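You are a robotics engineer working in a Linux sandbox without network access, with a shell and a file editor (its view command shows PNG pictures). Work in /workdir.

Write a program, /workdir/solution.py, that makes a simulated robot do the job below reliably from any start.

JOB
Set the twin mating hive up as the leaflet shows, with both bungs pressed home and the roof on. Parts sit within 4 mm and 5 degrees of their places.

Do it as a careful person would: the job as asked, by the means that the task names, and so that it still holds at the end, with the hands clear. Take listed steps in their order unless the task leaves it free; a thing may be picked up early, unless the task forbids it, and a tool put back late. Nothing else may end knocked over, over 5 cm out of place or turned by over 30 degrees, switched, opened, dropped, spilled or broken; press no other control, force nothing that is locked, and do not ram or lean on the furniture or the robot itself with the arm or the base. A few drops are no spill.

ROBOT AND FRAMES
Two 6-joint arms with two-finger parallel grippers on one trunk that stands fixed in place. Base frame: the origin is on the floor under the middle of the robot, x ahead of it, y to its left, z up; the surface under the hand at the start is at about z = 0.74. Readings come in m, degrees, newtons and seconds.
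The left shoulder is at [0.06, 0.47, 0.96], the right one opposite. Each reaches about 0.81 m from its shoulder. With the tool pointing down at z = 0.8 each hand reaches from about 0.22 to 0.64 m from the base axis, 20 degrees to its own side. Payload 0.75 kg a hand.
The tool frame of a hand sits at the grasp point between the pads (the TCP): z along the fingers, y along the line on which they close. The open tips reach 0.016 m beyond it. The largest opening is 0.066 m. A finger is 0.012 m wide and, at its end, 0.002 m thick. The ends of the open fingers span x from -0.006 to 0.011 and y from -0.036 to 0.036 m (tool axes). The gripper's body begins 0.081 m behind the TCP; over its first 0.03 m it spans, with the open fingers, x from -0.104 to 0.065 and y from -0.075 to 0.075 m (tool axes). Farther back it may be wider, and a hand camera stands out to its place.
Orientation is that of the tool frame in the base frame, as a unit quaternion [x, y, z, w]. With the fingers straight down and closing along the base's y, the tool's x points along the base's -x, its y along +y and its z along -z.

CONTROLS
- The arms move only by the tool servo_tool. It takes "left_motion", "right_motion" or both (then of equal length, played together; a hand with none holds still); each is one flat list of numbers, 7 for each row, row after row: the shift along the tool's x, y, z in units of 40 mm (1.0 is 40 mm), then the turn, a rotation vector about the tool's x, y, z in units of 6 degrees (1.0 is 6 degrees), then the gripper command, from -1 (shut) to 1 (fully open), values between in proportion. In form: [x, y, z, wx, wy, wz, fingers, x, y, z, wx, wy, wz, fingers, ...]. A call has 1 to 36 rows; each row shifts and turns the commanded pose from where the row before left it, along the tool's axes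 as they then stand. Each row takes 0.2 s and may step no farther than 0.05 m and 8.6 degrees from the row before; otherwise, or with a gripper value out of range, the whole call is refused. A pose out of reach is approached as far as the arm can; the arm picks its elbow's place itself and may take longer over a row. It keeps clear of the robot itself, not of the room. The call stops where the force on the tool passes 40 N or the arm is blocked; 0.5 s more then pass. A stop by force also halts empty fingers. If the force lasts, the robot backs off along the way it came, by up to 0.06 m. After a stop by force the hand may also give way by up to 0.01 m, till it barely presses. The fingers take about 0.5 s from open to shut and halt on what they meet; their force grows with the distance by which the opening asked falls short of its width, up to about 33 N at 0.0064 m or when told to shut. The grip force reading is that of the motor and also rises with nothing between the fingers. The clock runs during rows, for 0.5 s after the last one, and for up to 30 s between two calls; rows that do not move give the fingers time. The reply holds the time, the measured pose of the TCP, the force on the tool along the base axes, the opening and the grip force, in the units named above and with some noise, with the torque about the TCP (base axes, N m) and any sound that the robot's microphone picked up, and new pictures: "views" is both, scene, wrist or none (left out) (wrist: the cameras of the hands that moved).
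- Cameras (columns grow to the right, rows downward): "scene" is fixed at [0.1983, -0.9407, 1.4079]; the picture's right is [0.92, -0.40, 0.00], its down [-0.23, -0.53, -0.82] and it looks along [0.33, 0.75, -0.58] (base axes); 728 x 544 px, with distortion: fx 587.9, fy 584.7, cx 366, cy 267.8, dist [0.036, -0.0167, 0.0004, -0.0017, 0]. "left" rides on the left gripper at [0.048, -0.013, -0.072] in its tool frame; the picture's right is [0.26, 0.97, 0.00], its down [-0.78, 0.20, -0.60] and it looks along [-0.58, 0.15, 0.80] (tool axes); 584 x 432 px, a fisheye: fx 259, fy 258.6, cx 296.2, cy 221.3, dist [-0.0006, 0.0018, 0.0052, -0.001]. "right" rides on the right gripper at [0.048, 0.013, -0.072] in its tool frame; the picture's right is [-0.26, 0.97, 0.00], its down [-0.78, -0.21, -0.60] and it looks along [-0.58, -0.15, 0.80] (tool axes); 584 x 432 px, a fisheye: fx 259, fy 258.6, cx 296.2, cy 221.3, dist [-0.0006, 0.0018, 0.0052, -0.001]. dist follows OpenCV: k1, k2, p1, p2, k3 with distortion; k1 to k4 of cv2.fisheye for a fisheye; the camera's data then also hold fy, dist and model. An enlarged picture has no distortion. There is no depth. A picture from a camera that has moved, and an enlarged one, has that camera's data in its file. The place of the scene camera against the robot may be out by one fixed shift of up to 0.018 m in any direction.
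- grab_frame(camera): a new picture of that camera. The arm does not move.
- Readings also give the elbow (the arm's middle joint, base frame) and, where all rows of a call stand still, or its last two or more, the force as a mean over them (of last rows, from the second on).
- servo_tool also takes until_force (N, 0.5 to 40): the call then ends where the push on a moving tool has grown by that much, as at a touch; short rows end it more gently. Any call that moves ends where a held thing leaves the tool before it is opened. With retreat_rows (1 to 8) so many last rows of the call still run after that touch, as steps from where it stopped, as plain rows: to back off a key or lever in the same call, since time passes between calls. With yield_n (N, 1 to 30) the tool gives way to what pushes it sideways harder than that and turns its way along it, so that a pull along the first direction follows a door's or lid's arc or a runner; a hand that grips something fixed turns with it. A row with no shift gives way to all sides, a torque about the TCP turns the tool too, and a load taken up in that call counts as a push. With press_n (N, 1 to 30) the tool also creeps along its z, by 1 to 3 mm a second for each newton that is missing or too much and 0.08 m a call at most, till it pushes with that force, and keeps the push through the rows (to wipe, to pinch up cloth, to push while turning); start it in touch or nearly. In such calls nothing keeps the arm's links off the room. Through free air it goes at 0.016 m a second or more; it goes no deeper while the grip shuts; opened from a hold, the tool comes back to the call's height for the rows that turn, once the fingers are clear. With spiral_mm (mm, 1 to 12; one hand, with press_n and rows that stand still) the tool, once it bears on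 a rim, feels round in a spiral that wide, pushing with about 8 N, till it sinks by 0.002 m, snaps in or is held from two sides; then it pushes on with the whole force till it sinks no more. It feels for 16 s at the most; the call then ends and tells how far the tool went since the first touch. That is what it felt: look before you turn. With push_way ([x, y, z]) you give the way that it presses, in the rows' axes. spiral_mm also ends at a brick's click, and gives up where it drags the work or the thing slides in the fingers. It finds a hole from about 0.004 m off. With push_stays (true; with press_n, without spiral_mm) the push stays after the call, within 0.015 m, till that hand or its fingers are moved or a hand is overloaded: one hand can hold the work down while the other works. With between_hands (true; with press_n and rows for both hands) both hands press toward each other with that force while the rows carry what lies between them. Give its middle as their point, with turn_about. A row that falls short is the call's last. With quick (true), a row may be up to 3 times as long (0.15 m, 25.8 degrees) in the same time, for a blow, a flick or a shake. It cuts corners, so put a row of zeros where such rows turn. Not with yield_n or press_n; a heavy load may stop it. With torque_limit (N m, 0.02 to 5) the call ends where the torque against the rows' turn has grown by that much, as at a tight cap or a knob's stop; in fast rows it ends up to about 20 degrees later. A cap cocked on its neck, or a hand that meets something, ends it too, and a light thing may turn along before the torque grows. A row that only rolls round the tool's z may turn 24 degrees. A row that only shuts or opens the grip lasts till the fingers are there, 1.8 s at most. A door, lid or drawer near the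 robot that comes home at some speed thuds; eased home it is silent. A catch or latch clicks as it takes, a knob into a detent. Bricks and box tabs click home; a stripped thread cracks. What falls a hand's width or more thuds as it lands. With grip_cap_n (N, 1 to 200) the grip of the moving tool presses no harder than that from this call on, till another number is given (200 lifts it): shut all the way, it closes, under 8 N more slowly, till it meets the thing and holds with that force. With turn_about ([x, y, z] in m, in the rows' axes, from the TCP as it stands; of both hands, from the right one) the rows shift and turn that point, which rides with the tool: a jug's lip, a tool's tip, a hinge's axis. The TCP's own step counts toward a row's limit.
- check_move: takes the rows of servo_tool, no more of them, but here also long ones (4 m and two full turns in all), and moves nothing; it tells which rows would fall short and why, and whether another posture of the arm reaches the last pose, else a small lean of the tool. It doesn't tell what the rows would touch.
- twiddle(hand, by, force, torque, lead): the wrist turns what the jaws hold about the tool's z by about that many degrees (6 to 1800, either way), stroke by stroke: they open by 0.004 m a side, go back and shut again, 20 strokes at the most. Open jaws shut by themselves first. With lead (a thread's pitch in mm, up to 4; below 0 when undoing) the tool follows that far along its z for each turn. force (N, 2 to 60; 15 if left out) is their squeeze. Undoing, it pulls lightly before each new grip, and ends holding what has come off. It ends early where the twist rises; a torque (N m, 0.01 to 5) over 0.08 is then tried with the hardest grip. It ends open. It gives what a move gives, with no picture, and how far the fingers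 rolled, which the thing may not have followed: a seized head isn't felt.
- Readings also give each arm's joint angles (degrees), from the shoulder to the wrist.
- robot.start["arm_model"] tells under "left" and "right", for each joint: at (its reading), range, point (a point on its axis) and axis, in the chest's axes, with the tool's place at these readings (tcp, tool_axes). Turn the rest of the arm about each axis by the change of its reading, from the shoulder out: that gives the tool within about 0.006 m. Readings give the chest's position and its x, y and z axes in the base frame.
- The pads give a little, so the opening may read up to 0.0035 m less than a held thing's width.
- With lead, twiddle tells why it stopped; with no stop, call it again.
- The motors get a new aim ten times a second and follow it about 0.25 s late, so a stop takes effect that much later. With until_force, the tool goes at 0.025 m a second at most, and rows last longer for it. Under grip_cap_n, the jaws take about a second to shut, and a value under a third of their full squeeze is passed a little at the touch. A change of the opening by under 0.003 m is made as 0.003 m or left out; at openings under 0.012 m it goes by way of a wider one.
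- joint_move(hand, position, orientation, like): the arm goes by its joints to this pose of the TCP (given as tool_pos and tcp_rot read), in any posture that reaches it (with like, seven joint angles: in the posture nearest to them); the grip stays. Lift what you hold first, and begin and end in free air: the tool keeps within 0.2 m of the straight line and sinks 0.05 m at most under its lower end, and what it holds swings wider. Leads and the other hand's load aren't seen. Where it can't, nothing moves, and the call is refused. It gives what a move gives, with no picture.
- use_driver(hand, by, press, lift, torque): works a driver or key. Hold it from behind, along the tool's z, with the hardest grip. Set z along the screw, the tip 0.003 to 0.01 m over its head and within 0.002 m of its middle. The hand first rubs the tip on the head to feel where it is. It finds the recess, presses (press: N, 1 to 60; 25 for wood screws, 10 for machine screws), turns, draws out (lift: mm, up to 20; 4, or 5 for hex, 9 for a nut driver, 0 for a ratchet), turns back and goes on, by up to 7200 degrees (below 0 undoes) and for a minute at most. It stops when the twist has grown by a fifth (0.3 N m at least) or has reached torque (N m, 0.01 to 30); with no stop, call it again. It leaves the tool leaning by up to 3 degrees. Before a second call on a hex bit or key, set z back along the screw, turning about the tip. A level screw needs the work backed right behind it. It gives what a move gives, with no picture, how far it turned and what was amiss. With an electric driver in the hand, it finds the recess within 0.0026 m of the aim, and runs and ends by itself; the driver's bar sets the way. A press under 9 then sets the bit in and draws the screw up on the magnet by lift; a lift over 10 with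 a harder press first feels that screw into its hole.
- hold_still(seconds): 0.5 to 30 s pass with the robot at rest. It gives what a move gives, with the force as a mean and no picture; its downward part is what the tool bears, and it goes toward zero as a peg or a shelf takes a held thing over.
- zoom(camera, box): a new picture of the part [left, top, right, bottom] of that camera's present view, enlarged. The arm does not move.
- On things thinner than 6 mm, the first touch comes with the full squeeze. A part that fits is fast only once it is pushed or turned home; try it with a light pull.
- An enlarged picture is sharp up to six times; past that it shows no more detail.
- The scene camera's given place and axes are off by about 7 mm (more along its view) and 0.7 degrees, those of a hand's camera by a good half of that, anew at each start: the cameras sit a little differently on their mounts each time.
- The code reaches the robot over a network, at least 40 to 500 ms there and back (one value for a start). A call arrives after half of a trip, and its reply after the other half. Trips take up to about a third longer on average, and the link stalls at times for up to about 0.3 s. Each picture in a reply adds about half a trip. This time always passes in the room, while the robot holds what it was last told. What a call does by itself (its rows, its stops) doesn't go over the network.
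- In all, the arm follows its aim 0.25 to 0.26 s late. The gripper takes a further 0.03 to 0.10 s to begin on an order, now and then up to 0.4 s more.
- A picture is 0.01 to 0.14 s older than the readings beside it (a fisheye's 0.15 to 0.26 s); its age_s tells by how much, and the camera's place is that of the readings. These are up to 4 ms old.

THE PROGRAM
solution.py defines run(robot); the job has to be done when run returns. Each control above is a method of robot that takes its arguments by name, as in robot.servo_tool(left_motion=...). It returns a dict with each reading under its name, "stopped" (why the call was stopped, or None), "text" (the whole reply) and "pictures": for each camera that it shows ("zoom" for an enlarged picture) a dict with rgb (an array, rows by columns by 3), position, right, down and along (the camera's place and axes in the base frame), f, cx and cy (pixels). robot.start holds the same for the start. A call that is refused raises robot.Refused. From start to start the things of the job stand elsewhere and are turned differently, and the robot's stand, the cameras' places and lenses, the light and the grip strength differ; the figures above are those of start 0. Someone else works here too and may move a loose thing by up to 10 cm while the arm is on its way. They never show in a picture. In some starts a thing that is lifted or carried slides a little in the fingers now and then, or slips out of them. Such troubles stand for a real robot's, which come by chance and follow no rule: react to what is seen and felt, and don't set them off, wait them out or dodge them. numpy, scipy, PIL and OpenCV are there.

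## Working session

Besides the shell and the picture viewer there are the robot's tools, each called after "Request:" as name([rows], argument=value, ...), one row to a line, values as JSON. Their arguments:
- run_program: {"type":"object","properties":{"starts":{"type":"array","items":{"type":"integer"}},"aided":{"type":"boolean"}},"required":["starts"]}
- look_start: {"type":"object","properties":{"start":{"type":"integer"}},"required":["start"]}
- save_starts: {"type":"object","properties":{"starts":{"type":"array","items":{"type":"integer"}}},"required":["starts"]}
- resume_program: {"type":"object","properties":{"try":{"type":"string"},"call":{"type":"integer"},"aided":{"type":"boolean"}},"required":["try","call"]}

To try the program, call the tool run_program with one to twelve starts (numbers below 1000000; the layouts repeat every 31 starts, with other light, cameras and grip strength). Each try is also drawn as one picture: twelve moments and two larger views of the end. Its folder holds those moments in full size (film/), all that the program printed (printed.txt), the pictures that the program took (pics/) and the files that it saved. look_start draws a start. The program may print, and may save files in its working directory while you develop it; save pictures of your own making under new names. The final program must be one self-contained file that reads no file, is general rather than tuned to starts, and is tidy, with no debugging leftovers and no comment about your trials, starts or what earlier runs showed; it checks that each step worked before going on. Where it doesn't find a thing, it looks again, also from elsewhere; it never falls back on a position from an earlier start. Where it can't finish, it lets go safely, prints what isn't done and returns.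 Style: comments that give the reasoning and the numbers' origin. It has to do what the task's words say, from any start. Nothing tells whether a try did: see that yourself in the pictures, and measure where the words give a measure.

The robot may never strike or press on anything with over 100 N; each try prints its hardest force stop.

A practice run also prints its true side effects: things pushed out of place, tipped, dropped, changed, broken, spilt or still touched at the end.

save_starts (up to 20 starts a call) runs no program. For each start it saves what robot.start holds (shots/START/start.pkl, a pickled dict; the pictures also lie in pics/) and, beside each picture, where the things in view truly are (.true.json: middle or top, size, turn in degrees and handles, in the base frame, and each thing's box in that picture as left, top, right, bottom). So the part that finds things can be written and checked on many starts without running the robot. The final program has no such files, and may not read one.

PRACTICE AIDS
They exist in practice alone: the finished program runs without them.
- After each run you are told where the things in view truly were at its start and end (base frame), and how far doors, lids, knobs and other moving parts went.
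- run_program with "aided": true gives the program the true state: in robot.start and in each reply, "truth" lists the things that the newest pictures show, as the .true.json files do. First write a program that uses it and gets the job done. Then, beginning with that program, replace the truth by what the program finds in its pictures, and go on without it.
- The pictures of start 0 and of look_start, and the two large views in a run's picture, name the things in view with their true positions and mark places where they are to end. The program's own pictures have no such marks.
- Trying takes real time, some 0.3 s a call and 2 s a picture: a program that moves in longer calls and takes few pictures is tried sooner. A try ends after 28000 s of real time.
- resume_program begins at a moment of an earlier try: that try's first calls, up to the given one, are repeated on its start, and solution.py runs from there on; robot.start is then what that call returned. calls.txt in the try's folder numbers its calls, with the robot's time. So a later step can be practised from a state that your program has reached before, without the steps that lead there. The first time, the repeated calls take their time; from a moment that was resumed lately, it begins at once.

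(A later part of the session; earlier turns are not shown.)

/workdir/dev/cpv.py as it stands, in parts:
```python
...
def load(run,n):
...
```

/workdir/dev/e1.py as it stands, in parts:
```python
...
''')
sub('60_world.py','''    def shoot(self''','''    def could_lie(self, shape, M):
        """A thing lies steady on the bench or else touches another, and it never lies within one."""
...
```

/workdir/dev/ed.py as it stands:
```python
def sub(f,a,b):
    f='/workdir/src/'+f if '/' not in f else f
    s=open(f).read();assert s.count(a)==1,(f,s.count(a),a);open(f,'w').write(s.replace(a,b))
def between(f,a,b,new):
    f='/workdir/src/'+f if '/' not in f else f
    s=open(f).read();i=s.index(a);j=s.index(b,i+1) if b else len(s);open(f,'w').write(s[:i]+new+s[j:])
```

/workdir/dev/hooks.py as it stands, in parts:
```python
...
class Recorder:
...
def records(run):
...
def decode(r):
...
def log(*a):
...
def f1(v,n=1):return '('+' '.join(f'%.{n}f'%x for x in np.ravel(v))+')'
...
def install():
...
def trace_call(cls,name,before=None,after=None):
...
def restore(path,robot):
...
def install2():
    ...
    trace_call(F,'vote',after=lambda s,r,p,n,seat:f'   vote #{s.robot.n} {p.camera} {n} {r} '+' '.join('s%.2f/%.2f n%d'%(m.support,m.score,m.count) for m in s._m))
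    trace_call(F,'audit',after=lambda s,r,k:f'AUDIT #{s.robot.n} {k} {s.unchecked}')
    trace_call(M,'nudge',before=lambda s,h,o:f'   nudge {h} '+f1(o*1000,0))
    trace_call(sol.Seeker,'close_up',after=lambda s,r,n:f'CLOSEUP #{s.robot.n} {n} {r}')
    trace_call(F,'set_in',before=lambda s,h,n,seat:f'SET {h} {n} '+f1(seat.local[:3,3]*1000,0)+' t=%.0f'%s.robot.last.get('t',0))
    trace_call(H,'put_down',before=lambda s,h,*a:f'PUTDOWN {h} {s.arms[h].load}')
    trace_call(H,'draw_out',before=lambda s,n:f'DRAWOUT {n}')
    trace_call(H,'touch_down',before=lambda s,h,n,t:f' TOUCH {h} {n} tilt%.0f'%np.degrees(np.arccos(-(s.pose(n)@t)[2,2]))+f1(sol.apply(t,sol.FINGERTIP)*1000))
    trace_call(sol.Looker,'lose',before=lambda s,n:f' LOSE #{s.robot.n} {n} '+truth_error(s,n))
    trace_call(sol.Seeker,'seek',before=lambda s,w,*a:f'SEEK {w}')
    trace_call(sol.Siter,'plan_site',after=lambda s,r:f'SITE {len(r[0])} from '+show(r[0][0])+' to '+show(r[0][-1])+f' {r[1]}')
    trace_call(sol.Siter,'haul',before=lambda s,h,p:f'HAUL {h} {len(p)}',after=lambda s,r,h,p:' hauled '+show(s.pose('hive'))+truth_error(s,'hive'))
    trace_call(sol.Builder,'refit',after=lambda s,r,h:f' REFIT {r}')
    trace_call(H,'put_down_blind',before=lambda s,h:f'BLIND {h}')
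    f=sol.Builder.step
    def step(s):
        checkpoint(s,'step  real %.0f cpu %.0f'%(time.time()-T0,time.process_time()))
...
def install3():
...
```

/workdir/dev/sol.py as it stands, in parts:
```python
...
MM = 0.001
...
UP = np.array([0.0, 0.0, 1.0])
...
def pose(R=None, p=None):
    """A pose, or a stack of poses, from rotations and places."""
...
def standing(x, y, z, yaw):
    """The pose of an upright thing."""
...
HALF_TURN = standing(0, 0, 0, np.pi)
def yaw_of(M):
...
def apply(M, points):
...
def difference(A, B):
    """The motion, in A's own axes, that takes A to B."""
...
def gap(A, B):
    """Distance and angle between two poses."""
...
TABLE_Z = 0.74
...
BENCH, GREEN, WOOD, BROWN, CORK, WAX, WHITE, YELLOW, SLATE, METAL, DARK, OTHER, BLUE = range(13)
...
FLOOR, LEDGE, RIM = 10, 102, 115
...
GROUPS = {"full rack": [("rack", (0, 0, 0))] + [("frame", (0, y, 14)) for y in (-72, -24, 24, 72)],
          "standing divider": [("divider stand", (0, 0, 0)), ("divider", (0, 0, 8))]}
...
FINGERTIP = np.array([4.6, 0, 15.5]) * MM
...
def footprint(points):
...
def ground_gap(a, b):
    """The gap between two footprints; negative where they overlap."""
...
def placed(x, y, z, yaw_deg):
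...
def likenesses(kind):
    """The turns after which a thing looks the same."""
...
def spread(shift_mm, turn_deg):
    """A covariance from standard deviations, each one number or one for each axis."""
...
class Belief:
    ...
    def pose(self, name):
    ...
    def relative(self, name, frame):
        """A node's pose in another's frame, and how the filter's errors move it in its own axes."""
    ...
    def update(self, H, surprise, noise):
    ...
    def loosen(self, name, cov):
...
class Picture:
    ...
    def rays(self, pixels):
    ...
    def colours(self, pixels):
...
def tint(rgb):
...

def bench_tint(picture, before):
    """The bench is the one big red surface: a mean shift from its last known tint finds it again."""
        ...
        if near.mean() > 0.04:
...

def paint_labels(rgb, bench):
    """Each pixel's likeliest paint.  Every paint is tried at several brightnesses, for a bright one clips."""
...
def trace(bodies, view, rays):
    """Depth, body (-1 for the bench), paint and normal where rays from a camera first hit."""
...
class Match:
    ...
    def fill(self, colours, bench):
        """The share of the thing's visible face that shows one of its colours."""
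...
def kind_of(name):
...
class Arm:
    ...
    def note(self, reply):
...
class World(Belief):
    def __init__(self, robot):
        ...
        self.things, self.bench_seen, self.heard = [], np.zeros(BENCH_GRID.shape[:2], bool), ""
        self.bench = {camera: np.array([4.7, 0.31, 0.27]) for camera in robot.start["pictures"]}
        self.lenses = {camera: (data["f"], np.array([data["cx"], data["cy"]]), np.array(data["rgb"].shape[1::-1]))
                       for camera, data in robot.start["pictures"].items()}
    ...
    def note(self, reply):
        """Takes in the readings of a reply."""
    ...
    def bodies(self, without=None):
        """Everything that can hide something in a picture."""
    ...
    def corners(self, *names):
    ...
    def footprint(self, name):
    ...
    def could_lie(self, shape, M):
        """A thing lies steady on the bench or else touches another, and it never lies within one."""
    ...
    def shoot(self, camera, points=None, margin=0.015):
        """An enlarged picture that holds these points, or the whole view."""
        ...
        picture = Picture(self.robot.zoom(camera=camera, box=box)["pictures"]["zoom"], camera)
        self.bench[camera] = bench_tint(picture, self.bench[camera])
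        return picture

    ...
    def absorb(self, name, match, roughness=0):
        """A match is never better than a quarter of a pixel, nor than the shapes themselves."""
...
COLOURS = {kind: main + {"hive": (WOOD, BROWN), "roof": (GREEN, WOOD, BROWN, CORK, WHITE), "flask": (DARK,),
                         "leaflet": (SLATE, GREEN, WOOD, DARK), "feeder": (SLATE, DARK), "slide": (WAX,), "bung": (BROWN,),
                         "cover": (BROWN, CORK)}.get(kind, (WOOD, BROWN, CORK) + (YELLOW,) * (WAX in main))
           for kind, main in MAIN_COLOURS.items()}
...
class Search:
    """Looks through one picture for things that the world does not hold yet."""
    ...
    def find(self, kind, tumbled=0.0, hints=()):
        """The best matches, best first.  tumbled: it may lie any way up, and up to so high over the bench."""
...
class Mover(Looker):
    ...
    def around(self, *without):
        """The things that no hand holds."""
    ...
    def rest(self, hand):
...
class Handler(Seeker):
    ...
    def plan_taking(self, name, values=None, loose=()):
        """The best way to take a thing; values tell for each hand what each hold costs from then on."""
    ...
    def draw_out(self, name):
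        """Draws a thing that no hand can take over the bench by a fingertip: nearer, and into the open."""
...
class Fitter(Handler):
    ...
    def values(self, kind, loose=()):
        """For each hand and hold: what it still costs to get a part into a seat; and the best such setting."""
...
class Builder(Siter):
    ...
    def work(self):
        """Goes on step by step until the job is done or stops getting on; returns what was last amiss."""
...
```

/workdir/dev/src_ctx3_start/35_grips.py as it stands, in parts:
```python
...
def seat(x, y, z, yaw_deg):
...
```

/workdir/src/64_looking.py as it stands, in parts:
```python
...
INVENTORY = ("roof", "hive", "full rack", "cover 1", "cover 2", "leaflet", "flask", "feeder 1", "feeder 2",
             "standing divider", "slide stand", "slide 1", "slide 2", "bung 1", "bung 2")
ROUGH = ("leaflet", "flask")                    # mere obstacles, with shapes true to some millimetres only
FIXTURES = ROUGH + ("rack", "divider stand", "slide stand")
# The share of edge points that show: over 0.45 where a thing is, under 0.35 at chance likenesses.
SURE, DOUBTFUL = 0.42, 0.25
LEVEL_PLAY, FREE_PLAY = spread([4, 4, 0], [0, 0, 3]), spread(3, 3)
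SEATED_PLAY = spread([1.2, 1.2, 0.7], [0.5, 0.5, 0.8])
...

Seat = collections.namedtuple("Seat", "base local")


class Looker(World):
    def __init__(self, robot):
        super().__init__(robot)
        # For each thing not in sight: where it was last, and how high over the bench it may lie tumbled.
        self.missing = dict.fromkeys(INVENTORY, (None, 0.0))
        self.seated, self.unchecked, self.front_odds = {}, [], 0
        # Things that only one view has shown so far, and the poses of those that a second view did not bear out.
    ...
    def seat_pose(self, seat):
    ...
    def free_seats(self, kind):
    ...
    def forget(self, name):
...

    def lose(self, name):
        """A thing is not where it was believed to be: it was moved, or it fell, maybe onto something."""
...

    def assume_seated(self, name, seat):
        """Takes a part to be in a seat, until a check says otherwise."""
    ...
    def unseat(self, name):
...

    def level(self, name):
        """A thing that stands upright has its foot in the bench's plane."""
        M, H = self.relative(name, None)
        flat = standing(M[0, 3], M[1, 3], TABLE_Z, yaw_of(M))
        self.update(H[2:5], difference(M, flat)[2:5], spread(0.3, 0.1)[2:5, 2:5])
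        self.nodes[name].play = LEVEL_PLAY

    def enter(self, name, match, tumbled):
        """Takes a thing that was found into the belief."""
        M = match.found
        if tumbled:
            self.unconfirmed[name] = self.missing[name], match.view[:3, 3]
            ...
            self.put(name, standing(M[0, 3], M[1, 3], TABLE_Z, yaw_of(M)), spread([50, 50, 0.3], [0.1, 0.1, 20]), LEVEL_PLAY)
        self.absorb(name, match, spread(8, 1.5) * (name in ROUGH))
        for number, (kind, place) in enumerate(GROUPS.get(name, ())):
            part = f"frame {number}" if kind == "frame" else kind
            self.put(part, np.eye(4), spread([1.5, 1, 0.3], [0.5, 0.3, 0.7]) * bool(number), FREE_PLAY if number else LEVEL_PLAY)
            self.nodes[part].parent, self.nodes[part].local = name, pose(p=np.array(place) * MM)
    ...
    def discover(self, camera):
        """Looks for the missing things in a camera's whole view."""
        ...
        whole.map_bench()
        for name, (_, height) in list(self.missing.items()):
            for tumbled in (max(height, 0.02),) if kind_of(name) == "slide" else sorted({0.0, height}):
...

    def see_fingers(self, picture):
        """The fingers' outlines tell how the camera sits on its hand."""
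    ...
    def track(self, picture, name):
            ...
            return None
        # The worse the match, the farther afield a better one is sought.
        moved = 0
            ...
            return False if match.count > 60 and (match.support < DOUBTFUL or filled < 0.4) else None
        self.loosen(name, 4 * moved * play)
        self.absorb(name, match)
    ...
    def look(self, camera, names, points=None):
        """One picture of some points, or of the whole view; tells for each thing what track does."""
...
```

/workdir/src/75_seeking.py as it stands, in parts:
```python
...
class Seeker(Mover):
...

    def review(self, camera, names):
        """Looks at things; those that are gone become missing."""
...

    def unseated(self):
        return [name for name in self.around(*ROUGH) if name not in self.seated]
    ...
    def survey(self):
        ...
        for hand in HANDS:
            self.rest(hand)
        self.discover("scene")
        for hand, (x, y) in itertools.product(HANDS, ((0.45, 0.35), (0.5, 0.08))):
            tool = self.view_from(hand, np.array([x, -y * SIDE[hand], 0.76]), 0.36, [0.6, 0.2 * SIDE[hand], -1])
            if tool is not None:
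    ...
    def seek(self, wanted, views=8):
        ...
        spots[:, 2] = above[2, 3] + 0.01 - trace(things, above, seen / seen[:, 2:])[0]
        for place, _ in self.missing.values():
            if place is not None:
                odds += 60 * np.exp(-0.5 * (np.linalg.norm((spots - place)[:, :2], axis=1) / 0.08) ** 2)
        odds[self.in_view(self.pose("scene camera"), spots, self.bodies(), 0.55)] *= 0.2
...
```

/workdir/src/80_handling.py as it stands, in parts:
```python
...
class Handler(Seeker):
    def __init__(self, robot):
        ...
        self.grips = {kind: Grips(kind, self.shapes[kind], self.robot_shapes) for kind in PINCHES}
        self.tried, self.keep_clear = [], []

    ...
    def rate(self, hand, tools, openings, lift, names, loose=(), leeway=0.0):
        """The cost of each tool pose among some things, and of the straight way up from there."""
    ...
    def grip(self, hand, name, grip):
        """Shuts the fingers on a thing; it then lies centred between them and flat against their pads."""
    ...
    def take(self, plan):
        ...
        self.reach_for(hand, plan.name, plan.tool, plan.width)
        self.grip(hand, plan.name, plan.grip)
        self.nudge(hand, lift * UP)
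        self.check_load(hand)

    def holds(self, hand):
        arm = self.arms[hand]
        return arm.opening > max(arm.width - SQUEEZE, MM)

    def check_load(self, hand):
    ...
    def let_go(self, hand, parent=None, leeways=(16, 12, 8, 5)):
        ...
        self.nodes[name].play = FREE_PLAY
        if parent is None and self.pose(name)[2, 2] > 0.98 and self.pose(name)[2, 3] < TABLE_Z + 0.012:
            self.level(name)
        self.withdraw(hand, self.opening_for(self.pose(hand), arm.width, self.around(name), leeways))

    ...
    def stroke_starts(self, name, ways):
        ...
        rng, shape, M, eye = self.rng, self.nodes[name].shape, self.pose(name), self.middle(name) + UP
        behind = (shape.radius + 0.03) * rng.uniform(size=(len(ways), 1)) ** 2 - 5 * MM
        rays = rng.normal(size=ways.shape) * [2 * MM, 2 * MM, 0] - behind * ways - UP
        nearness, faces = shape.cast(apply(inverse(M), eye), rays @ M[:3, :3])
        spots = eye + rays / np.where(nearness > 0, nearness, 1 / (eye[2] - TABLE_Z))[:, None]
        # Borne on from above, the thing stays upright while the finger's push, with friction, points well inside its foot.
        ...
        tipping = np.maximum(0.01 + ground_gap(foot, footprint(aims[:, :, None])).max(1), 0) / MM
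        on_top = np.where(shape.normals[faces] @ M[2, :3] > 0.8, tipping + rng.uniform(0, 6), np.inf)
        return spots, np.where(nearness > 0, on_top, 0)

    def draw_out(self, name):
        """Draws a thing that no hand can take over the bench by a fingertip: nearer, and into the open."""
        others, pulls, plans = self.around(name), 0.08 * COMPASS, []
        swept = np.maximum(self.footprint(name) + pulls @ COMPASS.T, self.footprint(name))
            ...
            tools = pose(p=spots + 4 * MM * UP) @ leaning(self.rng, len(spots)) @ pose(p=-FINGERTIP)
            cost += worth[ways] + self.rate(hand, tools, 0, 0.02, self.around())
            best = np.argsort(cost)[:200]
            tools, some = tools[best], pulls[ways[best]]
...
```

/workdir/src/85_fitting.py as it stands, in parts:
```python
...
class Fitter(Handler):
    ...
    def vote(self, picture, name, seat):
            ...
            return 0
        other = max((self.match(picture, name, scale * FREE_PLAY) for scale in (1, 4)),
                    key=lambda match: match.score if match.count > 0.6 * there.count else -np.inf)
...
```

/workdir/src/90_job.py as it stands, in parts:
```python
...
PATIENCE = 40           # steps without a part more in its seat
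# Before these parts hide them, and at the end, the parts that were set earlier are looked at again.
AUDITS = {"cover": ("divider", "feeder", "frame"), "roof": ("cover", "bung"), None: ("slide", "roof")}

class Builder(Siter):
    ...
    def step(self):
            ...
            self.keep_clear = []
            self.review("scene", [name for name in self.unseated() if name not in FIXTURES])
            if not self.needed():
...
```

View /workdir/v/a.png

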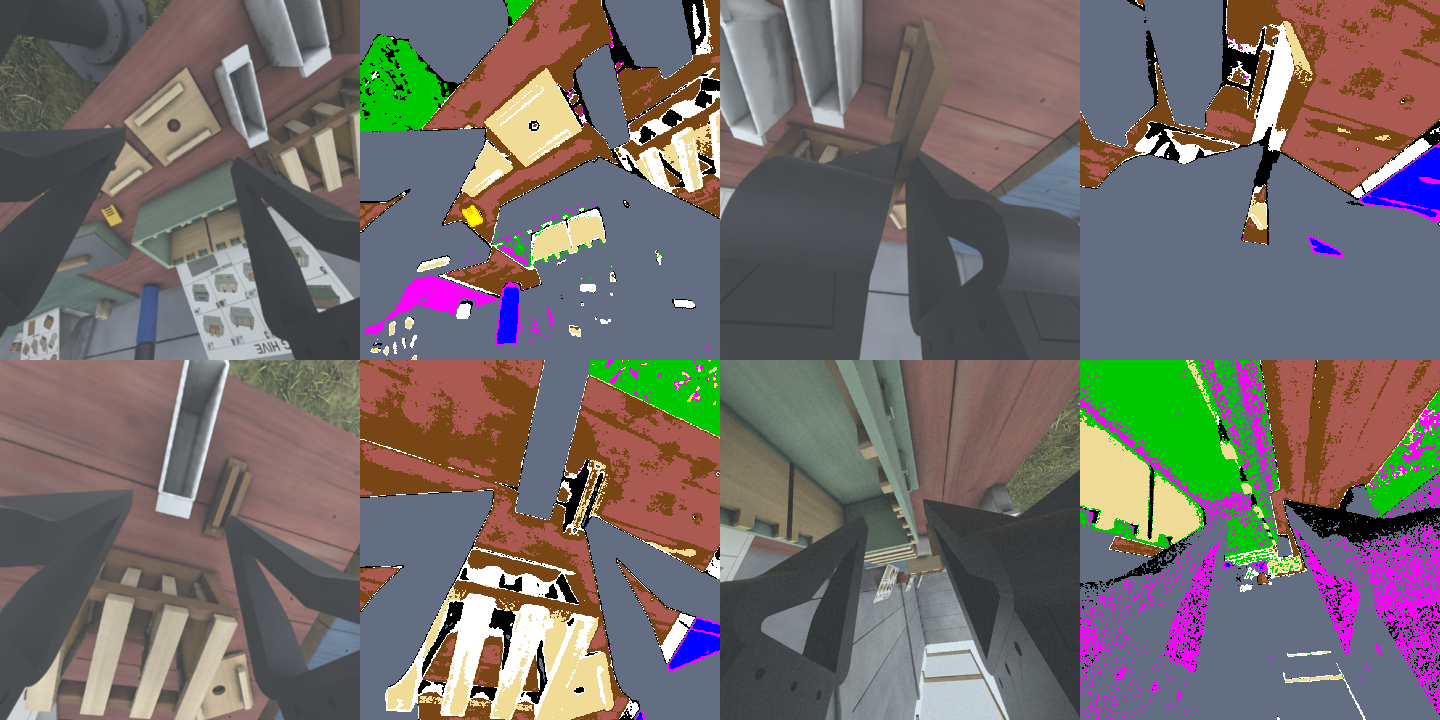

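```bash
cd /workdir/dev && cat > e2.py <<'E'
from ed import *
between('50_vision.py',"def bench_tint","def paint_labels",'''def bench_tint(colours, before, leeway):
    """The commonest tint among some colours that lies within a leeway of the bench's last known one."""
    tints = tint(colours)
    near = tints[np.linalg.norm(tints[:, 1:] - before[1:], axis=1) < leeway]
    if len(near) < 100:
        return before
    alike = cdist(near[::10, 1:], near[:, 1:]) < 0.05
    return np.median(near[alike[alike.sum(1).argmax()]], axis=0)


''')
sub('60_world.py','''        self.bench[camera] = bench_tint(picture, self.bench[camera])
''','''        # Each camera has a colour cast of its own.  The bench tells it, as the one big surface of a whole view.
        grid = np.stack(np.meshgrid(*np.linspace(0, picture.size - 1, 60).T), -1).reshape(-1, 2)
        grid = grid[trace(self.bodies(), self.pose(f"{camera} camera"), picture.rays(grid))[2] == BENCH]
        if len(grid):
            wide = points is None and len(grid) > 700
            self.bench[camera] = bench_tint(picture.colours(grid[None])[0], self.bench[camera], 0.25 if wide else 0.05)
''')
E
python e2.py; cd ..; python build.py; cd dev; cat > d5.py <<'E'
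import os;os.environ['OMP_NUM_THREADS']='1'
from sol import *
from hooks import *
import glob
class R:pass
for run in ['026_start%d'%i for i in(2,3,5,7,9,12)]+['022_start%d'%i for i in(8,11,13,16)]+['021_start0','021_start1','010_start15','010_start18','013_start6','014_start10']:
    recs=records(run);rb=R();rb.start=decode(recs[0][2]);w=World(rb);hist={c:[] for c in w.bench}
    for n,(m,k,r) in enumerate(recs[:330]):
        if 'left_tool_pos' in r and m!='zoom':w.note(r)
        if m=='zoom':
            c=k['camera'];rb.zoom=lambda **k:decode(r)
            f,mid,size=w.lenses[c];whole=k['box'][2]-k['box'][0]>=min(size[0],1.44*f)-2
            w.shoot(c,None if whole else np.array([[.5,0,.74]]));hist[c].append(w.bench[c])
    print(run,*[c[0]+f1(h[0],2)+'..'+f1(np.min(h,0)[1:],2)+f1(np.max(h,0)[1:],2) for c,h in hist.items() if h])
E
python d5.py
```

```text
026_start2 s(4.87 0.27 0.20)..(0.25 0.18)(0.27 0.21) r(4.84 0.29 0.22)..(0.10 0.20)(0.31 0.28) l(4.82 0.33 0.27)..(0.10 0.23)(0.34 0.33)
026_start3 s(4.82 0.27 0.23)..(0.25 0.21)(0.27 0.23) r(4.89 0.28 0.25)..(0.27 0.24)(0.29 0.26) l(4.93 0.28 0.20)..(-0.10 -0.01)(0.29 0.28)
026_start5 s(4.86 0.28 0.21)..(0.23 0.17)(0.29 0.22) r(4.72 0.24 0.17)..(0.22 0.15)(0.25 0.19) l(4.78 0.30 0.24)..(0.12 0.21)(0.31 0.31)
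026_start7 s(4.81 0.33 0.27)..(0.31 0.25)(0.34 0.29) r(4.73 0.35 0.28)..(0.20 0.28)(0.36 0.36) l(4.68 0.35 0.32)..(-0.02 0.11)(0.36 0.40)
026_start9 s(4.66 0.29 0.22)..(0.26 0.20)(0.29 0.23) r(4.54 0.25 0.20)..(0.09 0.18)(0.26 0.27) l(4.82 0.23 0.14)..(-0.13 -0.05)(0.25 0.20)
026_start12 s(4.78 0.29 0.24)..(0.25 0.21)(0.29 0.24) r(4.65 0.30 0.25)..(-0.07 0.07)(0.31 0.30) l(4.85 0.35 0.28)..(-0.03 0.07)(0.35 0.32)
022_start8 s(4.58 0.29 0.23)..(0.27 0.22)(0.30 0.24) r(4.46 0.28 0.22)..(0.12 0.22)(0.29 0.30) l(4.56 0.28 0.23)..(-0.08 0.04)(0.29 0.29)
022_start11 s(4.92 0.33 0.27)..(0.31 0.25)(0.34 0.29) r(4.97 0.35 0.31)..(0.34 0.29)(0.36 0.32) l(4.86 0.36 0.31)..(0.04 0.09)(0.36 0.37)
022_start13 s(4.69 0.31 0.29)..(0.30 0.27)(0.32 0.29) r(4.74 0.32 0.28)..(0.32 0.28)(0.32 0.28) l(4.70 0.30 0.26)..(0.13 0.24)(0.31 0.34)
022_start16 s(4.86 0.33 0.26)..(0.32 0.25)(0.34 0.27) r(4.80 0.36 0.29)..(0.17 0.27)(0.37 0.34) l(4.94 0.32 0.25)..(-0.08 -0.01)(0.32 0.31)
021_start0 s(4.66 0.35 0.32)..(0.34 0.31)(0.37 0.34) r(4.61 0.30 0.26)..(0.14 0.24)(0.31 0.35) l(4.73 0.33 0.30)..(0.33 0.29)(0.34 0.30)
021_start1 s(4.82 0.31 0.28)..(0.28 0.25)(0.32 0.29) r(4.78 0.26 0.22)..(0.12 0.18)(0.27 0.32) l(4.60 0.26 0.23)..(0.24 0.21)(0.28 0.24)
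010_start15 s(4.81 0.31 0.24)..(0.31 0.24)(0.33 0.25) r(4.91 0.31 0.23)..(0.29 0.21)(0.31 0.23) l(4.88 0.34 0.27)..(0.34 0.27)(0.35 0.28)
010_start18 s(4.78 0.35 0.30)..(0.35 0.30)(0.36 0.30) r(4.79 0.33 0.25)..(0.32 0.25)(0.33 0.25) l(4.73 0.33 0.25)..(0.32 0.25)(0.33 0.25)
013_start6 s(4.94 0.34 0.27)..(0.33 0.26)(0.36 0.29) r(4.74 0.35 0.28)..(0.35 0.28)(0.35 0.28) l(4.76 0.34 0.27)..(0.32 0.25)(0.34 0.27)
014_start10 s(4.73 0.35 0.31)..(0.33 0.28)(0.36 0.31) r(4.80 0.31 0.26)..(0.31 0.26)(0.32 0.26) l(4.70 0.33 0.29)..(-0.05 0.09)(0.34 0.38)
```

```bash
cd /workdir/dev && cat > e3.py <<'E'
from ed import *
between('50_vision.py',"def bench_tint","def paint_labels",'''def bench_tint(rgb, before, leeway):
    """The bench is the one big red surface: its tint is the commonest one within a leeway of the last known."""
    tints = tint(cv2.resize(rgb.astype(np.float32), (80, 60), interpolation=cv2.INTER_AREA)).reshape(-1, 3)
    near = tints[np.linalg.norm(tints[:, 1:] - before[1:], axis=1) < leeway]
    if len(near) < 0.04 * len(tints):
        return before
    alike = cdist(near[::10, 1:], near[:, 1:]) < 0.04
    return np.median(near[alike[alike.sum(1).argmax()]], axis=0)


''')
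between('60_world.py',"        # Each camera has a colour cast","        return picture",'''        self.bench[camera] = bench_tint(picture.rgb, self.bench[camera], 0.06)
''')
sub('60_world.py','''        self.bench = {camera: np.array([4.7, 0.31, 0.27]) for camera in robot.start["pictures"]}
''','''        # Each camera has a colour cast of its own, which the bench's tint in its first picture tells.
        self.bench = {camera: bench_tint(data["rgb"], np.array([4.7, 0.31, 0.26]), 0.22)
                      for camera, data in robot.start["pictures"].items()}
''')
E
python e3.py; cd ..; python build.py; cd dev; sed -i 's/hist={c:\[\] for c in w.bench}/hist={c:[w.bench[c]] for c in w.bench}/; s/recs\[:330\]/recs[:500]/' d5.py; python d5.py; cat > d6.py <<'E'
from sol import *
from hooks import *
for s in range(20):
    st=pickle.load(open(f'/workdir/shots/{s}/start.pkl','rb'))
    print(s,*[f1(bench_tint(d['rgb'],np.array([4.7,.31,.26]),.22),2) for d in st['pictures'].values()])
E
python d6.py
```

```text
026_start2 s(4.86 0.26 0.20)..(0.24 0.18)(0.28 0.21) r(4.98 0.31 0.24)..(0.27 0.20)(0.31 0.24) l(4.97 0.34 0.28)..(0.31 0.25)(0.34 0.28)
026_start3 s(4.84 0.27 0.22)..(0.24 0.20)(0.27 0.23) r(4.95 0.30 0.27)..(0.27 0.24)(0.30 0.27) l(4.89 0.29 0.21)..(0.25 0.18)(0.29 0.21)
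026_start5 s(4.86 0.27 0.21)..(0.22 0.16)(0.29 0.22) r(4.78 0.26 0.20)..(0.22 0.15)(0.26 0.20) l(4.86 0.31 0.25)..(0.26 0.20)(0.31 0.25)
026_start7 s(4.77 0.33 0.27)..(0.30 0.24)(0.34 0.28) r(4.89 0.37 0.31)..(0.33 0.26)(0.37 0.31) l(4.69 0.37 0.33)..(0.34 0.30)(0.37 0.33)
026_start9 s(4.65 0.28 0.22)..(0.26 0.20)(0.30 0.23) r(4.63 0.26 0.20)..(0.21 0.18)(0.26 0.20) l(4.87 0.25 0.16)..(0.21 0.12)(0.25 0.16)
026_start12 s(4.80 0.28 0.24)..(0.24 0.20)(0.29 0.24) r(4.80 0.32 0.27)..(0.27 0.22)(0.32 0.27) l(4.82 0.35 0.28)..(0.32 0.27)(0.36 0.29)
022_start8 s(4.55 0.29 0.23)..(0.26 0.21)(0.30 0.24) r(4.55 0.30 0.25)..(0.25 0.20)(0.30 0.25) l(4.65 0.29 0.25)..(0.26 0.21)(0.29 0.25)
022_start11 s(4.93 0.33 0.27)..(0.31 0.24)(0.34 0.29) r(4.93 0.36 0.32)..(0.34 0.30)(0.36 0.32) l(4.91 0.37 0.32)..(0.33 0.28)(0.37 0.32)
022_start13 s(4.70 0.31 0.28)..(0.29 0.27)(0.32 0.30) r(4.76 0.34 0.30)..(0.31 0.27)(0.34 0.30) l(4.80 0.31 0.27)..(0.28 0.24)(0.31 0.28)
022_start16 s(4.86 0.32 0.26)..(0.31 0.24)(0.34 0.27) r(4.99 0.38 0.30)..(0.34 0.27)(0.38 0.30) l(5.11 0.33 0.26)..(0.29 0.24)(0.33 0.26)
021_start0 s(4.66 0.35 0.32)..(0.34 0.31)(0.37 0.34) r(4.71 0.33 0.29)..(0.29 0.24)(0.33 0.29) l(4.68 0.35 0.31)..(0.32 0.28)(0.35 0.31)
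021_start1 s(4.81 0.31 0.28)..(0.28 0.25)(0.32 0.29) r(4.85 0.28 0.24)..(0.24 0.19)(0.28 0.24) l(4.66 0.27 0.24)..(0.24 0.21)(0.28 0.24)
010_start15 s(4.78 0.31 0.23)..(0.31 0.23)(0.33 0.25) r(5.13 0.30 0.22)..(0.29 0.21)(0.30 0.22) l(4.87 0.35 0.28)..(0.34 0.28)(0.35 0.28)
010_start18 s(4.76 0.35 0.30)..(0.35 0.30)(0.36 0.30) r(4.96 0.34 0.26)..(0.32 0.25)(0.34 0.26) l(4.74 0.33 0.26)..(0.32 0.25)(0.33 0.26)
013_start6 s(4.98 0.34 0.28)..(0.33 0.26)(0.36 0.29) r(4.96 0.36 0.30)..(0.35 0.28)(0.36 0.30) l(4.94 0.34 0.27)..(0.33 0.25)(0.34 0.27)
014_start10 s(4.70 0.35 0.31)..(0.33 0.28)(0.36 0.31) r(4.92 0.35 0.30)..(0.31 0.26)(0.35 0.30) l(4.87 0.36 0.33)..(0.31 0.28)(0.36 0.33)
0 (4.66 0.35 0.32) (4.71 0.33 0.29) (4.68 0.35 0.31)
1 (4.80 0.31 0.28) (4.85 0.28 0.24) (4.66 0.27 0.24)
2 (4.86 0.26 0.20) (4.98 0.31 0.24) (4.97 0.34 0.28)
3 (4.84 0.27 0.22) (4.95 0.30 0.27) (4.89 0.29 0.21)
4 (4.78 0.35 0.33) (4.81 0.35 0.32) (5.01 0.39 0.33)
5 (4.86 0.27 0.21) (4.78 0.26 0.20) (4.86 0.31 0.25)
6 (4.98 0.34 0.28) (4.96 0.36 0.30) (4.94 0.34 0.27)
7 (4.77 0.33 0.27) (4.89 0.37 0.31) (4.69 0.37 0.33)
8 (4.55 0.29 0.23) (4.55 0.30 0.25) (4.65 0.29 0.25)
9 (4.65 0.28 0.22) (4.63 0.26 0.20) (4.87 0.25 0.16)
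10 (4.70 0.35 0.31) (4.92 0.35 0.30) (4.87 0.36 0.33)
11 (4.93 0.33 0.27) (4.93 0.36 0.32) (4.91 0.37 0.32)
12 (4.80 0.28 0.24) (4.80 0.32 0.27) (4.82 0.35 0.28)
13 (4.70 0.31 0.28) (4.76 0.34 0.30) (4.80 0.31 0.27)
14 (4.80 0.30 0.26) (4.76 0.37 0.33) (4.77 0.37 0.30)
15 (4.78 0.31 0.23) (5.13 0.30 0.22) (4.87 0.35 0.28)
16 (4.86 0.32 0.26) (4.99 0.38 0.30) (5.11 0.33 0.26)
17 (4.70 0.37 0.32) (4.83 0.34 0.29) (4.92 0.39 0.33)
18 (4.76 0.35 0.30) (4.96 0.34 0.26) (4.74 0.33 0.26)
19 (4.83 0.39 0.33) (4.99 0.36 0.34) (4.98 0.36 0.31)
```

```bash
cd /workdir/dev && cat > e4.py <<'E'
from ed import *
f='64_looking.py'
sub(f,'''# The share of edge points that show: over 0.45 where a thing is, under 0.35 at chance likenesses.
SURE, DOUBTFUL = 0.42, 0.25
''','''# The share of edge points that show: over 0.45 where a thing is, under 0.35 at most chance likenesses.
CERTAIN, SURE, DOUBTFUL = 0.72, 0.42, 0.25
''')
sub(f,'''Seat = collections.namedtuple("Seat", "base local")
''','''Seat = collections.namedtuple("Seat", "base local")
# Where the parts that come on a stand have their places on it.
STANDS = {"divider": [Seat("divider stand", placed(0, 0, 8, 0))],
          "frame": [Seat("rack", placed(*place, 0)) for _, place in GROUPS["full rack"][1:]],
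          "slide": [Seat("slide stand", turned @ placed(x, 0, 8, -90)) for x in (-28.8, 31.7) for turned in (np.eye(4), HALF_TURN)]}
''')
sub(f,'''        # For each thing not in sight: where it was last, and how high over the bench it may lie tumbled.
        self.missing = dict.fromkeys(INVENTORY, (None, 0.0))
''','''        # For each thing not in sight: its last pose, and how high over the bench it may lie tumbled.
        self.missing = {name: (None, 0.02 * (kind_of(name) == "slide")) for name in INVENTORY}
''')
between(f,"    def lose(self","    def assume_seated",'''    def lose(self, name, mistaken=False):
        """A thing is not where it was believed to be: it was moved, or it fell, maybe onto something."""
        tops = [self.corners(other)[:, 2].max() - TABLE_Z for other in self.things
                if other not in (name, *ROUGH) and ground_gap(self.footprint(name), self.footprint(other)) < 0.02]
        self.missing[name] = self.pose(name), max([0.02, *tops]) * (name not in ("hive", *FIXTURES))
        if mistaken or name in self.unconfirmed:
            self.phantoms.append((kind_of(name), self.pose(name)))
        if name in self.unconfirmed:
            self.missing[name] = self.unconfirmed.pop(name)[0]
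        self.unseat(name)
        self.forget(name)

''')
between(f,"    def level(self","    def enter",'''    def level(self, name):
        """A thing that stands upright on the bench has its foot in the bench's plane."""
        M, H = self.relative(name, None)
        if M[2, 2] > 0.98 and M[2, 3] < TABLE_Z + 0.012 and kind_of(name) not in STANDS:
            flat = standing(M[0, 3], M[1, 3], TABLE_Z, yaw_of(M))
            self.update(H[2:5], difference(M, flat)[2:5], spread(0.3, 0.1)[2:5, 2:5])
            self.nodes[name].play = LEVEL_PLAY

''')
sub(f,'''    def enter(self, name, match, tumbled):
        """Takes a thing that was found into the belief."""
        M = match.found
''','''    def enter(self, name, match):
        """Takes a thing that was found into the belief."""
        M, tumbled = match.found, self.missing[name][1]
''')
sub(f,'''        self.absorb(name, match, spread(8, 1.5) * (name in ROUGH))
''','''        self.absorb(name, match, spread(8, 1.5) * (name in ROUGH))
        if tumbled:
            self.level(name)
''')
between(f,"        for name, (_, height) in list(self.missing.items()):","    def see_fingers",'''        for name in list(self.missing):
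            self.pick_out(whole, name)

    def pick_out(self, whole, name):
        """Tests the best guesses for a thing, each in an enlarged picture."""
        kind, shape, (last, tumbled), tried = kind_of(name), self.shapes[kind_of(name)], self.missing[name], []
        seats = STANDS.get(kind, []) + ([] if last is None else self.free_seats(kind))
        hints = [self.seat_pose(seat) for seat in seats if seat.base in self.things] + ([] if last is None else [last])

        def odds(match):
            return match.merit - (0 if last is None else gap(match.found, last)[0] / 0.2)

        for guess in sorted(whole.find(kind, tumbled, hints), key=odds, reverse=True):
            middle = apply(guess.found, shape.centre)
            if (guess.support < DOUBTFUL or guess.filled < 0.4 or len(tried) == 3
                    or any(np.linalg.norm(middle - other) < shape.radius / 2 for other in tried)):
                continue
            tried.append(middle)
            close = self.shoot(whole.picture.camera, apply(guess.found, shape.corners), 0.02)
            for match in Search(self, close).find(kind, tumbled, [guess.found, *hints])[:1]:
                enough = DOUBTFUL if name in ROUGH else SURE if match.credible else CERTAIN
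                if match.support > enough and (match.filled > 0.55 or match.support > CERTAIN and match.filled > 0.3):
                    self.enter(name, match)
                    return

''')
between(f,"        # The worse the match","        self.loosen(name, 4 * moved",'''        # The worse the match, the farther afield a better one is sought; a few points would fit in many places.
        moved = 0
        for enough, scale, fewest in ((0.85, 1, 0), (0.55, 12, 80)):
            if match.support < enough:
                other = self.match(picture, name, scale * play)
                if other.count > max(0.7 * match.count, fewest) and other.score > match.score + 0.25:
                    match, moved = other, scale
        # Seen from close by, the hive's shaded inside loses its colour; its many edges tell enough.
        coloured = name == "hive" or match.support > CERTAIN or match.fill(COLOURS[kind_of(name)], self.bench[picture.camera]) > 0.4
        if match.support < SURE or not coloured:
            return False if match.count > 60 and (match.support < DOUBTFUL or not coloured) else None
''')
f='75_seeking.py'
between(f,"    def review(self","    def unseated",'''    def review(self, names):
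        """Looks at things through the scene camera, at doubtful ones also enlarged; those that are gone become missing."""
        for name, seen in self.look("scene", names).items():
            if seen is False and self.look("scene", [name], self.corners(name))[name] is False:
                self.lose(name)

''')
sub(f,'''            self.rest(hand)
        self.discover("scene")
        low, high''','''            self.rest(hand)
        self.review([name for name in self.around(*ROUGH) if name in FIXTURES])
        self.discover("scene")
        low, high''')
sub(f,'''        for place, _ in self.missing.values():
            if place is not None:
                odds += 60 * np.exp(-0.5 * (np.linalg.norm((spots - place)[:, :2], axis=1) / 0.08) ** 2)''','''        for last, _ in self.missing.values():
            if last is not None:
                odds += 60 * np.exp(-0.5 * (np.linalg.norm(spots[:, :2] - last[:2, 3], axis=1) / 0.08) ** 2)''')
sub('90_job.py','self.review("scene", [','self.review([')
sub('90_job.py','''# Before these parts hide them, and at the end, the parts that were set earlier are looked at again.
AUDITS = {"cover": ("divider", "feeder", "frame"),''','''# Before these parts hide them, and at the end, the parts that may have shifted since are looked at again.
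AUDITS = {"cover": ("feeder", "frame"),''')
f='80_handling.py'
sub(f,'''        if parent is None and self.pose(name)[2, 2] > 0.98 and self.pose(name)[2, 3] < TABLE_Z + 0.012:
            self.level(name)
''','''        self.level(name)
''')
sub(f,'''        self.grip(hand, plan.name, plan.grip)
        self.nudge''','''        try:
            self.grip(hand, plan.name, plan.grip)
        except Trouble:
            # The thing is sought anew; if that does not help, it is being seen wrongly.
            self.misses[plan.name] += 1
            self.lose(plan.name, mistaken=self.misses[plan.name] % 2 == 0)
            raise
        self.nudge''')
sub(f,"self.tried, self.keep_clear = [], []","self.tried, self.keep_clear, self.misses = [], [], collections.Counter()")
between(f,"        behind = (shape.radius","        nearness, faces",'''        behind = (shape.radius + 0.03) * rng.uniform(size=(len(ways), 1)) ** 2 - 5 * MM
        aside = rng.normal(size=(len(ways), 1)) * shape.radius / 3
        rays = aside * np.cross(UP, ways) - behind * ways - UP
''')
between(f,"        on_top = np.where","    def draw_out",'''        on_top = np.where(shape.normals[faces] @ M[2, :3] > 0.8, tipping + rng.uniform(0, 6), np.inf)
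        # A rake has to come down behind the thing, and to meet it near its middle.
        raking = np.where(ground_gap(self.footprint(name), footprint(spots[:, None])) > 0, (4 * aside[:, 0] / shape.radius) ** 2, np.inf)
        return spots, np.where(nearness > 0, on_top, raking)

''')
sub(f,"self.rate(hand, tools, 0, 0.02, self.around())\n","self.rate(hand, tools, 0, 0.02, self.around(), [name])\n")
f='85_fitting.py'
sub(f,'''        other = max((self.match(picture, name, scale * FREE_PLAY) for scale in (1, 4)),''','''        # What hangs in the hive does not roll; only its shaded sides would seem to say so.
        play = spread(3, [0.3, 3, 3]) if seat.local[2, 3] < LEDGE * MM and kind_of(name) != "slide" else FREE_PLAY
        other = max((self.match(picture, name, scale * play) for scale in (1, 4)),''')
E
python e4.py; cd ..; python build.py; grep -n "level(" src/*.py; cat dev/vt.py | head -30; ls dev
```

```text
src/64_looking.py:78:    def level(self, name):
src/64_looking.py:96:            self.level(name)
src/80_handling.py:199:        self.level(name)
"""dev helpers for vision tests"""
import sys;sys.path.insert(0,'/workdir/dev')
import pickle,time
from sol import *
import sol
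from util import mont
np.set_printoptions(precision=2,suppress=True,linewidth=170)
SH=make_shapes();RS=make_robot_shapes()
NM={'twin mating hive':'hive','divider':'divider','mini frame':'frame','mini feeder':'feeder','inner cover':'cover','mating hive roof':'roof','queen guard slide':'slide','cork bung':'bung'}
def true_things(truth,fixed=True):
    o=[]
    for t in truth:
        k=NM.get(t['name'])
        if not k: continue
        c=np.array(t['centre'],float);R=turn(2,t['yaw']*DEG)
        if k=='slide':
            R=R@turn(0,t['tilt']*DEG);o.append((k,pose(R,c-R@[0,-.012,.0275])));continue
        c[2]=t['foot_top_z'][0]
        if k=='hive':c+=R@[0,.01,0]
        o.append((k,pose(R,c)))
        if k=='divider' and fixed:
            o+=[('divider stand',pose(p=c-[0,0,.008])),('rack',pose(p=c+[.175,-.067,-.008])),('slide stand',pose(p=c+[-.025,-.557,-.008]))]
    return o
def given(p): return pose(Rotation.from_matrix(np.array([p['right'],p['down'],p['along']]).T).as_matrix(),p['position'])
def angles_of(r,h):
    q=np.radians(r[h+'_joint angles']);s=SIDE[h];return np.array([s*q[0],q[1],q[3],s*q[4],q[5],s*q[6]])
def fingers(T,w): return [(RS[s],T@shift(y=s*w/2)) for s in(-1,1)]
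def draw(pic,ms,sc=1):
    im=cv2.resize(np.clip(pic.rgb*1.25,0,255).astype(np.uint8),None,fx=sc,fy=sc,interpolation=cv2.INTER_CUBIC)
    for m in ms:
__pycache__
b1.pkl
b1.py
b2.py
cpv.py
cz.py
d1.py
d2.py
d3.py
d4.py
d5.py
d6.py
dims.py
dist.py
e1.py
e2.py
e3.py
e4.py
ed.py
f1.py
f2.py
f3.py
fing.py
fo.py
fw.py
hl
hooks.py
j1.py
j2.py
j3.py
j4.py
j5.py
j6.py
j7.npy
j7.pkl
j7.py
j8.py
j9.py
k1.pkl
k1.py
k2.py
k3.py
kin0.py
lg
m1.pkl
m1.py
m2.py
ov.py
planes.py
ps.py
rect.py
replay.py
rp.py
run_full.py
run_parts.py
run_short.py
sol.py
src_ctx3_start
t1.pkl
t1.py
t10.py
t11.py
t12.py
t13.py
t14.py
t15.py
t16.py
t17.py
t18.py
t19.py
t2.py
t20.py
t21.py
t3.pkl
t3.py
t4.py
t5.py
t6.py
t7.py
t8.py
t8b.txt
t9.py
th.py
tr.py
util.py
views.pkl
vt.py
```

```bash
cd /workdir/dev && python - <<'E'
from ed import *
sub('85_fitting.py','''if seat.local[2, 3] < LEDGE * MM and kind_of(name) != "slide" else FREE_PLAY''','''if kind_of(name) in ("divider", "feeder", "frame") else FREE_PLAY''')
sub('/workdir/dev/hooks.py',"trace_call(sol.Looker,'lose',before=lambda s,n:","trace_call(sol.Looker,'lose',before=lambda s,n,**k:")
E
cd ..; python build.py; grep -n "missing\|lose(\|review" src/88_siting.py dev/ps.py; cat dev/run_short.py; cat dev/run_parts.py | head -30; grep CHECKPOINT runs/026_start7/log.txt | tail -22 | head -12
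cd dev; cat > d7.py <<'E'
import os;os.environ['OMP_NUM_THREADS']='1'
from sol import *
from hooks import *
class Stop(Exception):pass
for cp in (363,375,487):
  w=restore(f'/workdir/runs/026_start7/cp/{cp}.pkl',None)
  def td(h,n,t):
    T=w.pose(n)@t;print(cp,h,'tilt%.0f'%np.degrees(np.arccos(-T[2,2])),'tip in part',f1(apply(t,FINGERTIP)*1000,0),'rel middle',f1((apply(T,FINGERTIP)-w.middle(n))*1000,0),end=' ')
  def pr(h,f,sway):print('pull',f1(sway[-1]*1000,0),'%.1fs'%(time.time()-t0));raise Stop
  w.touch_down=td;w.press=pr
  print(w.plan_taking('slide 1')[:4],w.could_lie(w.shapes['slide'],w.pose('slide 1')))
  for i in range(3):
    t0=time.time()
    try:w.draw_out('slide 1')
    except Stop:pass
    except Trouble as e:print(e)
for k in('slide','frame','feeder','cover','bung','roof','divider'):
    s=w.shapes[k];u=np.unique(s.rests[:,2].round(2)+0.,axis=0);print(k,len(s.rests),u[:8].tolist())
E
python d7.py
```

```text
dev/ps.py:7:    def review(s,*a):pass
dev/ps.py:18:    def take(s,p):s.say(f'{p.hand[0].upper()}:{p.name.replace(" ","")}[{p.cost:.0f}{"s" if not np.allclose(p.tool,s.grips[kind_of(p.name)].tools[p.grip]) else ""}]');super().take(p)
dev/ps.py:28:    def lose(s,n):pass
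dev/ps.py:44:    w=fake_world(s,Ideal);w.story=[];w.bad=0;w.mishaps=(Trouble,);w.missing={};w.robot.Refused=Trouble;w.pic=None
import os;os.environ['OMP_NUM_THREADS']='1'
import sys;sys.path.insert(0,'/workdir/dev')
from sol import *
from hooks import *
import sol,resource
def run(robot):
    for k in('divider','feeder','frame'):sol.SEATS.pop(k)
    install();install2();install3();sol.run(Recorder(robot));log('END real %.0f cpu %.0f MEM'%(time.time()-T0,time.process_time()),resource.getrusage(0).ru_maxrss/1e3)
import os;os.environ['OMP_NUM_THREADS']='1'
import sys;sys.path.insert(0,'/workdir/dev')
from sol import *
from hooks import *
def run(robot):
    install();install2();install3();main(Recorder(robot))
def main(robot):
    w=Fitter(robot);t=time.time()
    w.survey()
    log('missing',[n for n in INVENTORY if n not in w.nodes],time.time()-t)
    checkpoint(w,'surveyed')
    for kind in ('slide',):
        seats=list(SEATS[kind])
        for name in [n for n in w.things if kind_of(n)==kind]:
            checkpoint(w,name)
            try:
                S=w.bring(name,seats)
                seats=[X for X in seats if np.linalg.norm(X[:3,3]-S[:3,3])>.001]
                log('DONE',name,seat_off(w,name),time.time()-t)
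            except Trouble as e:
                log('TROUBLE',e)
                if any(a.load for a in w.arms.values()):return
CHECKPOINT 326 step  real 1077 cpu 122
CHECKPOINT 338 step  real 1110 cpu 124
CHECKPOINT 361 step  real 1184 cpu 126
CHECKPOINT 363 step  real 1189 cpu 127
CHECKPOINT 376 step  real 1235 cpu 136
CHECKPOINT 392 step  real 1296 cpu 146
CHECKPOINT 407 step  real 1358 cpu 155
CHECKPOINT 422 step  real 1417 cpu 164
CHECKPOINT 440 step  real 1485 cpu 174
CHECKPOINT 455 step  real 1552 cpu 183
CHECKPOINT 473 step  real 1625 cpu 192
CHECKPOINT 487 step  real 1700 cpu 203
(np.float64(inf), 'left', 'slide 1', np.int64(0)) True
363 right tilt39 tip in part (-1 4 14) rel middle (-7 17 8) pull (-7 -80 0) 1.8s
363 right tilt47 tip in part (6 4 24) rel middle (2 12 12) pull (-77 21 0) 1.9s
363 right tilt42 tip in part (5 4 23) rel middle (1 12 12) pull (-74 31 0) 1.7sTraceback (most recent call last):
  File "/workdir/dev/d7.py", line 6, in <module>
    w=restore(f'/workdir/runs/026_start7/cp/{cp}.pkl',None)
  File "/workdir/dev/hooks.py", line 116, in restore
    w=pickle.load(open(path,'rb'));w.robot=robot;w.shapes=sol.make_shapes();w.robot_shapes=sol.make_robot_shapes()
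                  ~~~~^^^^^^^^^^^
FileNotFoundError: [Errno 2] No such file or directory: '/workdir/runs/026_start7/cp/375.pkl'
```

```bash
cd /workdir/dev && sed -i 's/(363,375,487)/(376,487)/' d7.py && python d7.py; cat > run_resume.py <<'E'
import os;os.environ['OMP_NUM_THREADS']='1'
import sys;sys.path.insert(0,'/workdir/dev')
from sol import *
from hooks import *
import sol,json
def run(robot):
    R,N,steps=json.load(open('/workdir/dev/resume.json'))
    install();install2();install3();Recorder.base=N
    w=restore(f'/workdir/runs/{R}/cp/{N}.pkl',Recorder(robot))
    w.__dict__.setdefault('misses',collections.Counter())
    f=w.step;left=[steps]
    def step():
        left[0]-=1
        return left[0]>=0 and f()
    w.step=step
    log('AMISS',w.work());log('END')
E
echo '["026_start7",363,9]' > resume.json; cp run_resume.py ../solution.py
```

```text
(np.float64(1.6074040012441677), 'right', 'slide 1', np.int64(699)) True
376 right tilt38 tip in part (23 2 36) rel middle (3 -8 27) pull (-57 57 0) 2.1s
376 right tilt45 tip in part (23 1 35) rel middle (4 -7 26) pull (-57 57 0) 2.4s
376 right tilt40 tip in part (-5 -17 -15) rel middle (-4 42 -7) pull (-0 -80 0) 2.3s
(np.float64(2.094853722078907), 'right', 'slide 1', np.int64(771)) True
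487 right tilt35 tip in part (21 -11 26) rel middle (-11 0 -18) pull (-37 -71 0) 1.1s
487 right tilt36 tip in part (21 -11 18) rel middle (-13 8 -18) pull (-40 -69 0) 1.1s
487 right tilt38 tip in part (22 -12 20) rel middle (-14 5 -18) pull (-51 -61 0) 1.2s
slide 6 [[-0.82, 0.57, 0.0], [0.0, -1.0, 0.0], [0.0, 0.0, -1.0], [0.0, 0.88, 0.48], [0.0, 1.0, 0.0], [0.82, 0.57, 0.0]]
frame 8 [[-0.99, 0.0, 0.17], [0.0, -1.0, 0.02], [0.0, 0.0, -1.0], [0.0, 0.0, 1.0], [0.0, 1.0, 0.02], [0.99, 0.0, 0.17]]
feeder 8 [[-0.98, 0.0, 0.19], [0.0, -1.0, 0.0], [0.0, 0.0, -1.0], [0.0, 0.0, 1.0], [0.0, 1.0, 0.0], [0.98, 0.0, 0.19]]
cover 4 [[0.0, 0.0, -1.0], [0.0, 0.0, 1.0]]
bung 28 [[-0.99, -0.13, 0.0], [-0.99, 0.13, 0.0], [-0.92, -0.38, 0.0], [-0.92, 0.38, 0.0], [-0.79, -0.61, 0.0], [-0.79, 0.61, 0.0], [-0.61, -0.79, 0.0], [-0.61, 0.79, 0.0]]
roof 10 [[-1.0, 0.0, 0.0], [0.0, -1.0, 0.0], [0.0, -0.29, -0.96], [0.0, 0.0, -1.0], [0.0, 0.0, 1.0], [0.0, 0.29, -0.96], [0.0, 1.0, 0.0], [1.0, 0.0, 0.0]]
divider 8 [[-1.0, 0.0, 0.0], [0.0, -1.0, 0.0], [0.0, 0.0, -1.0], [0.0, 0.0, 1.0], [0.0, 1.0, 0.0], [1.0, 0.0, 0.0]]
```

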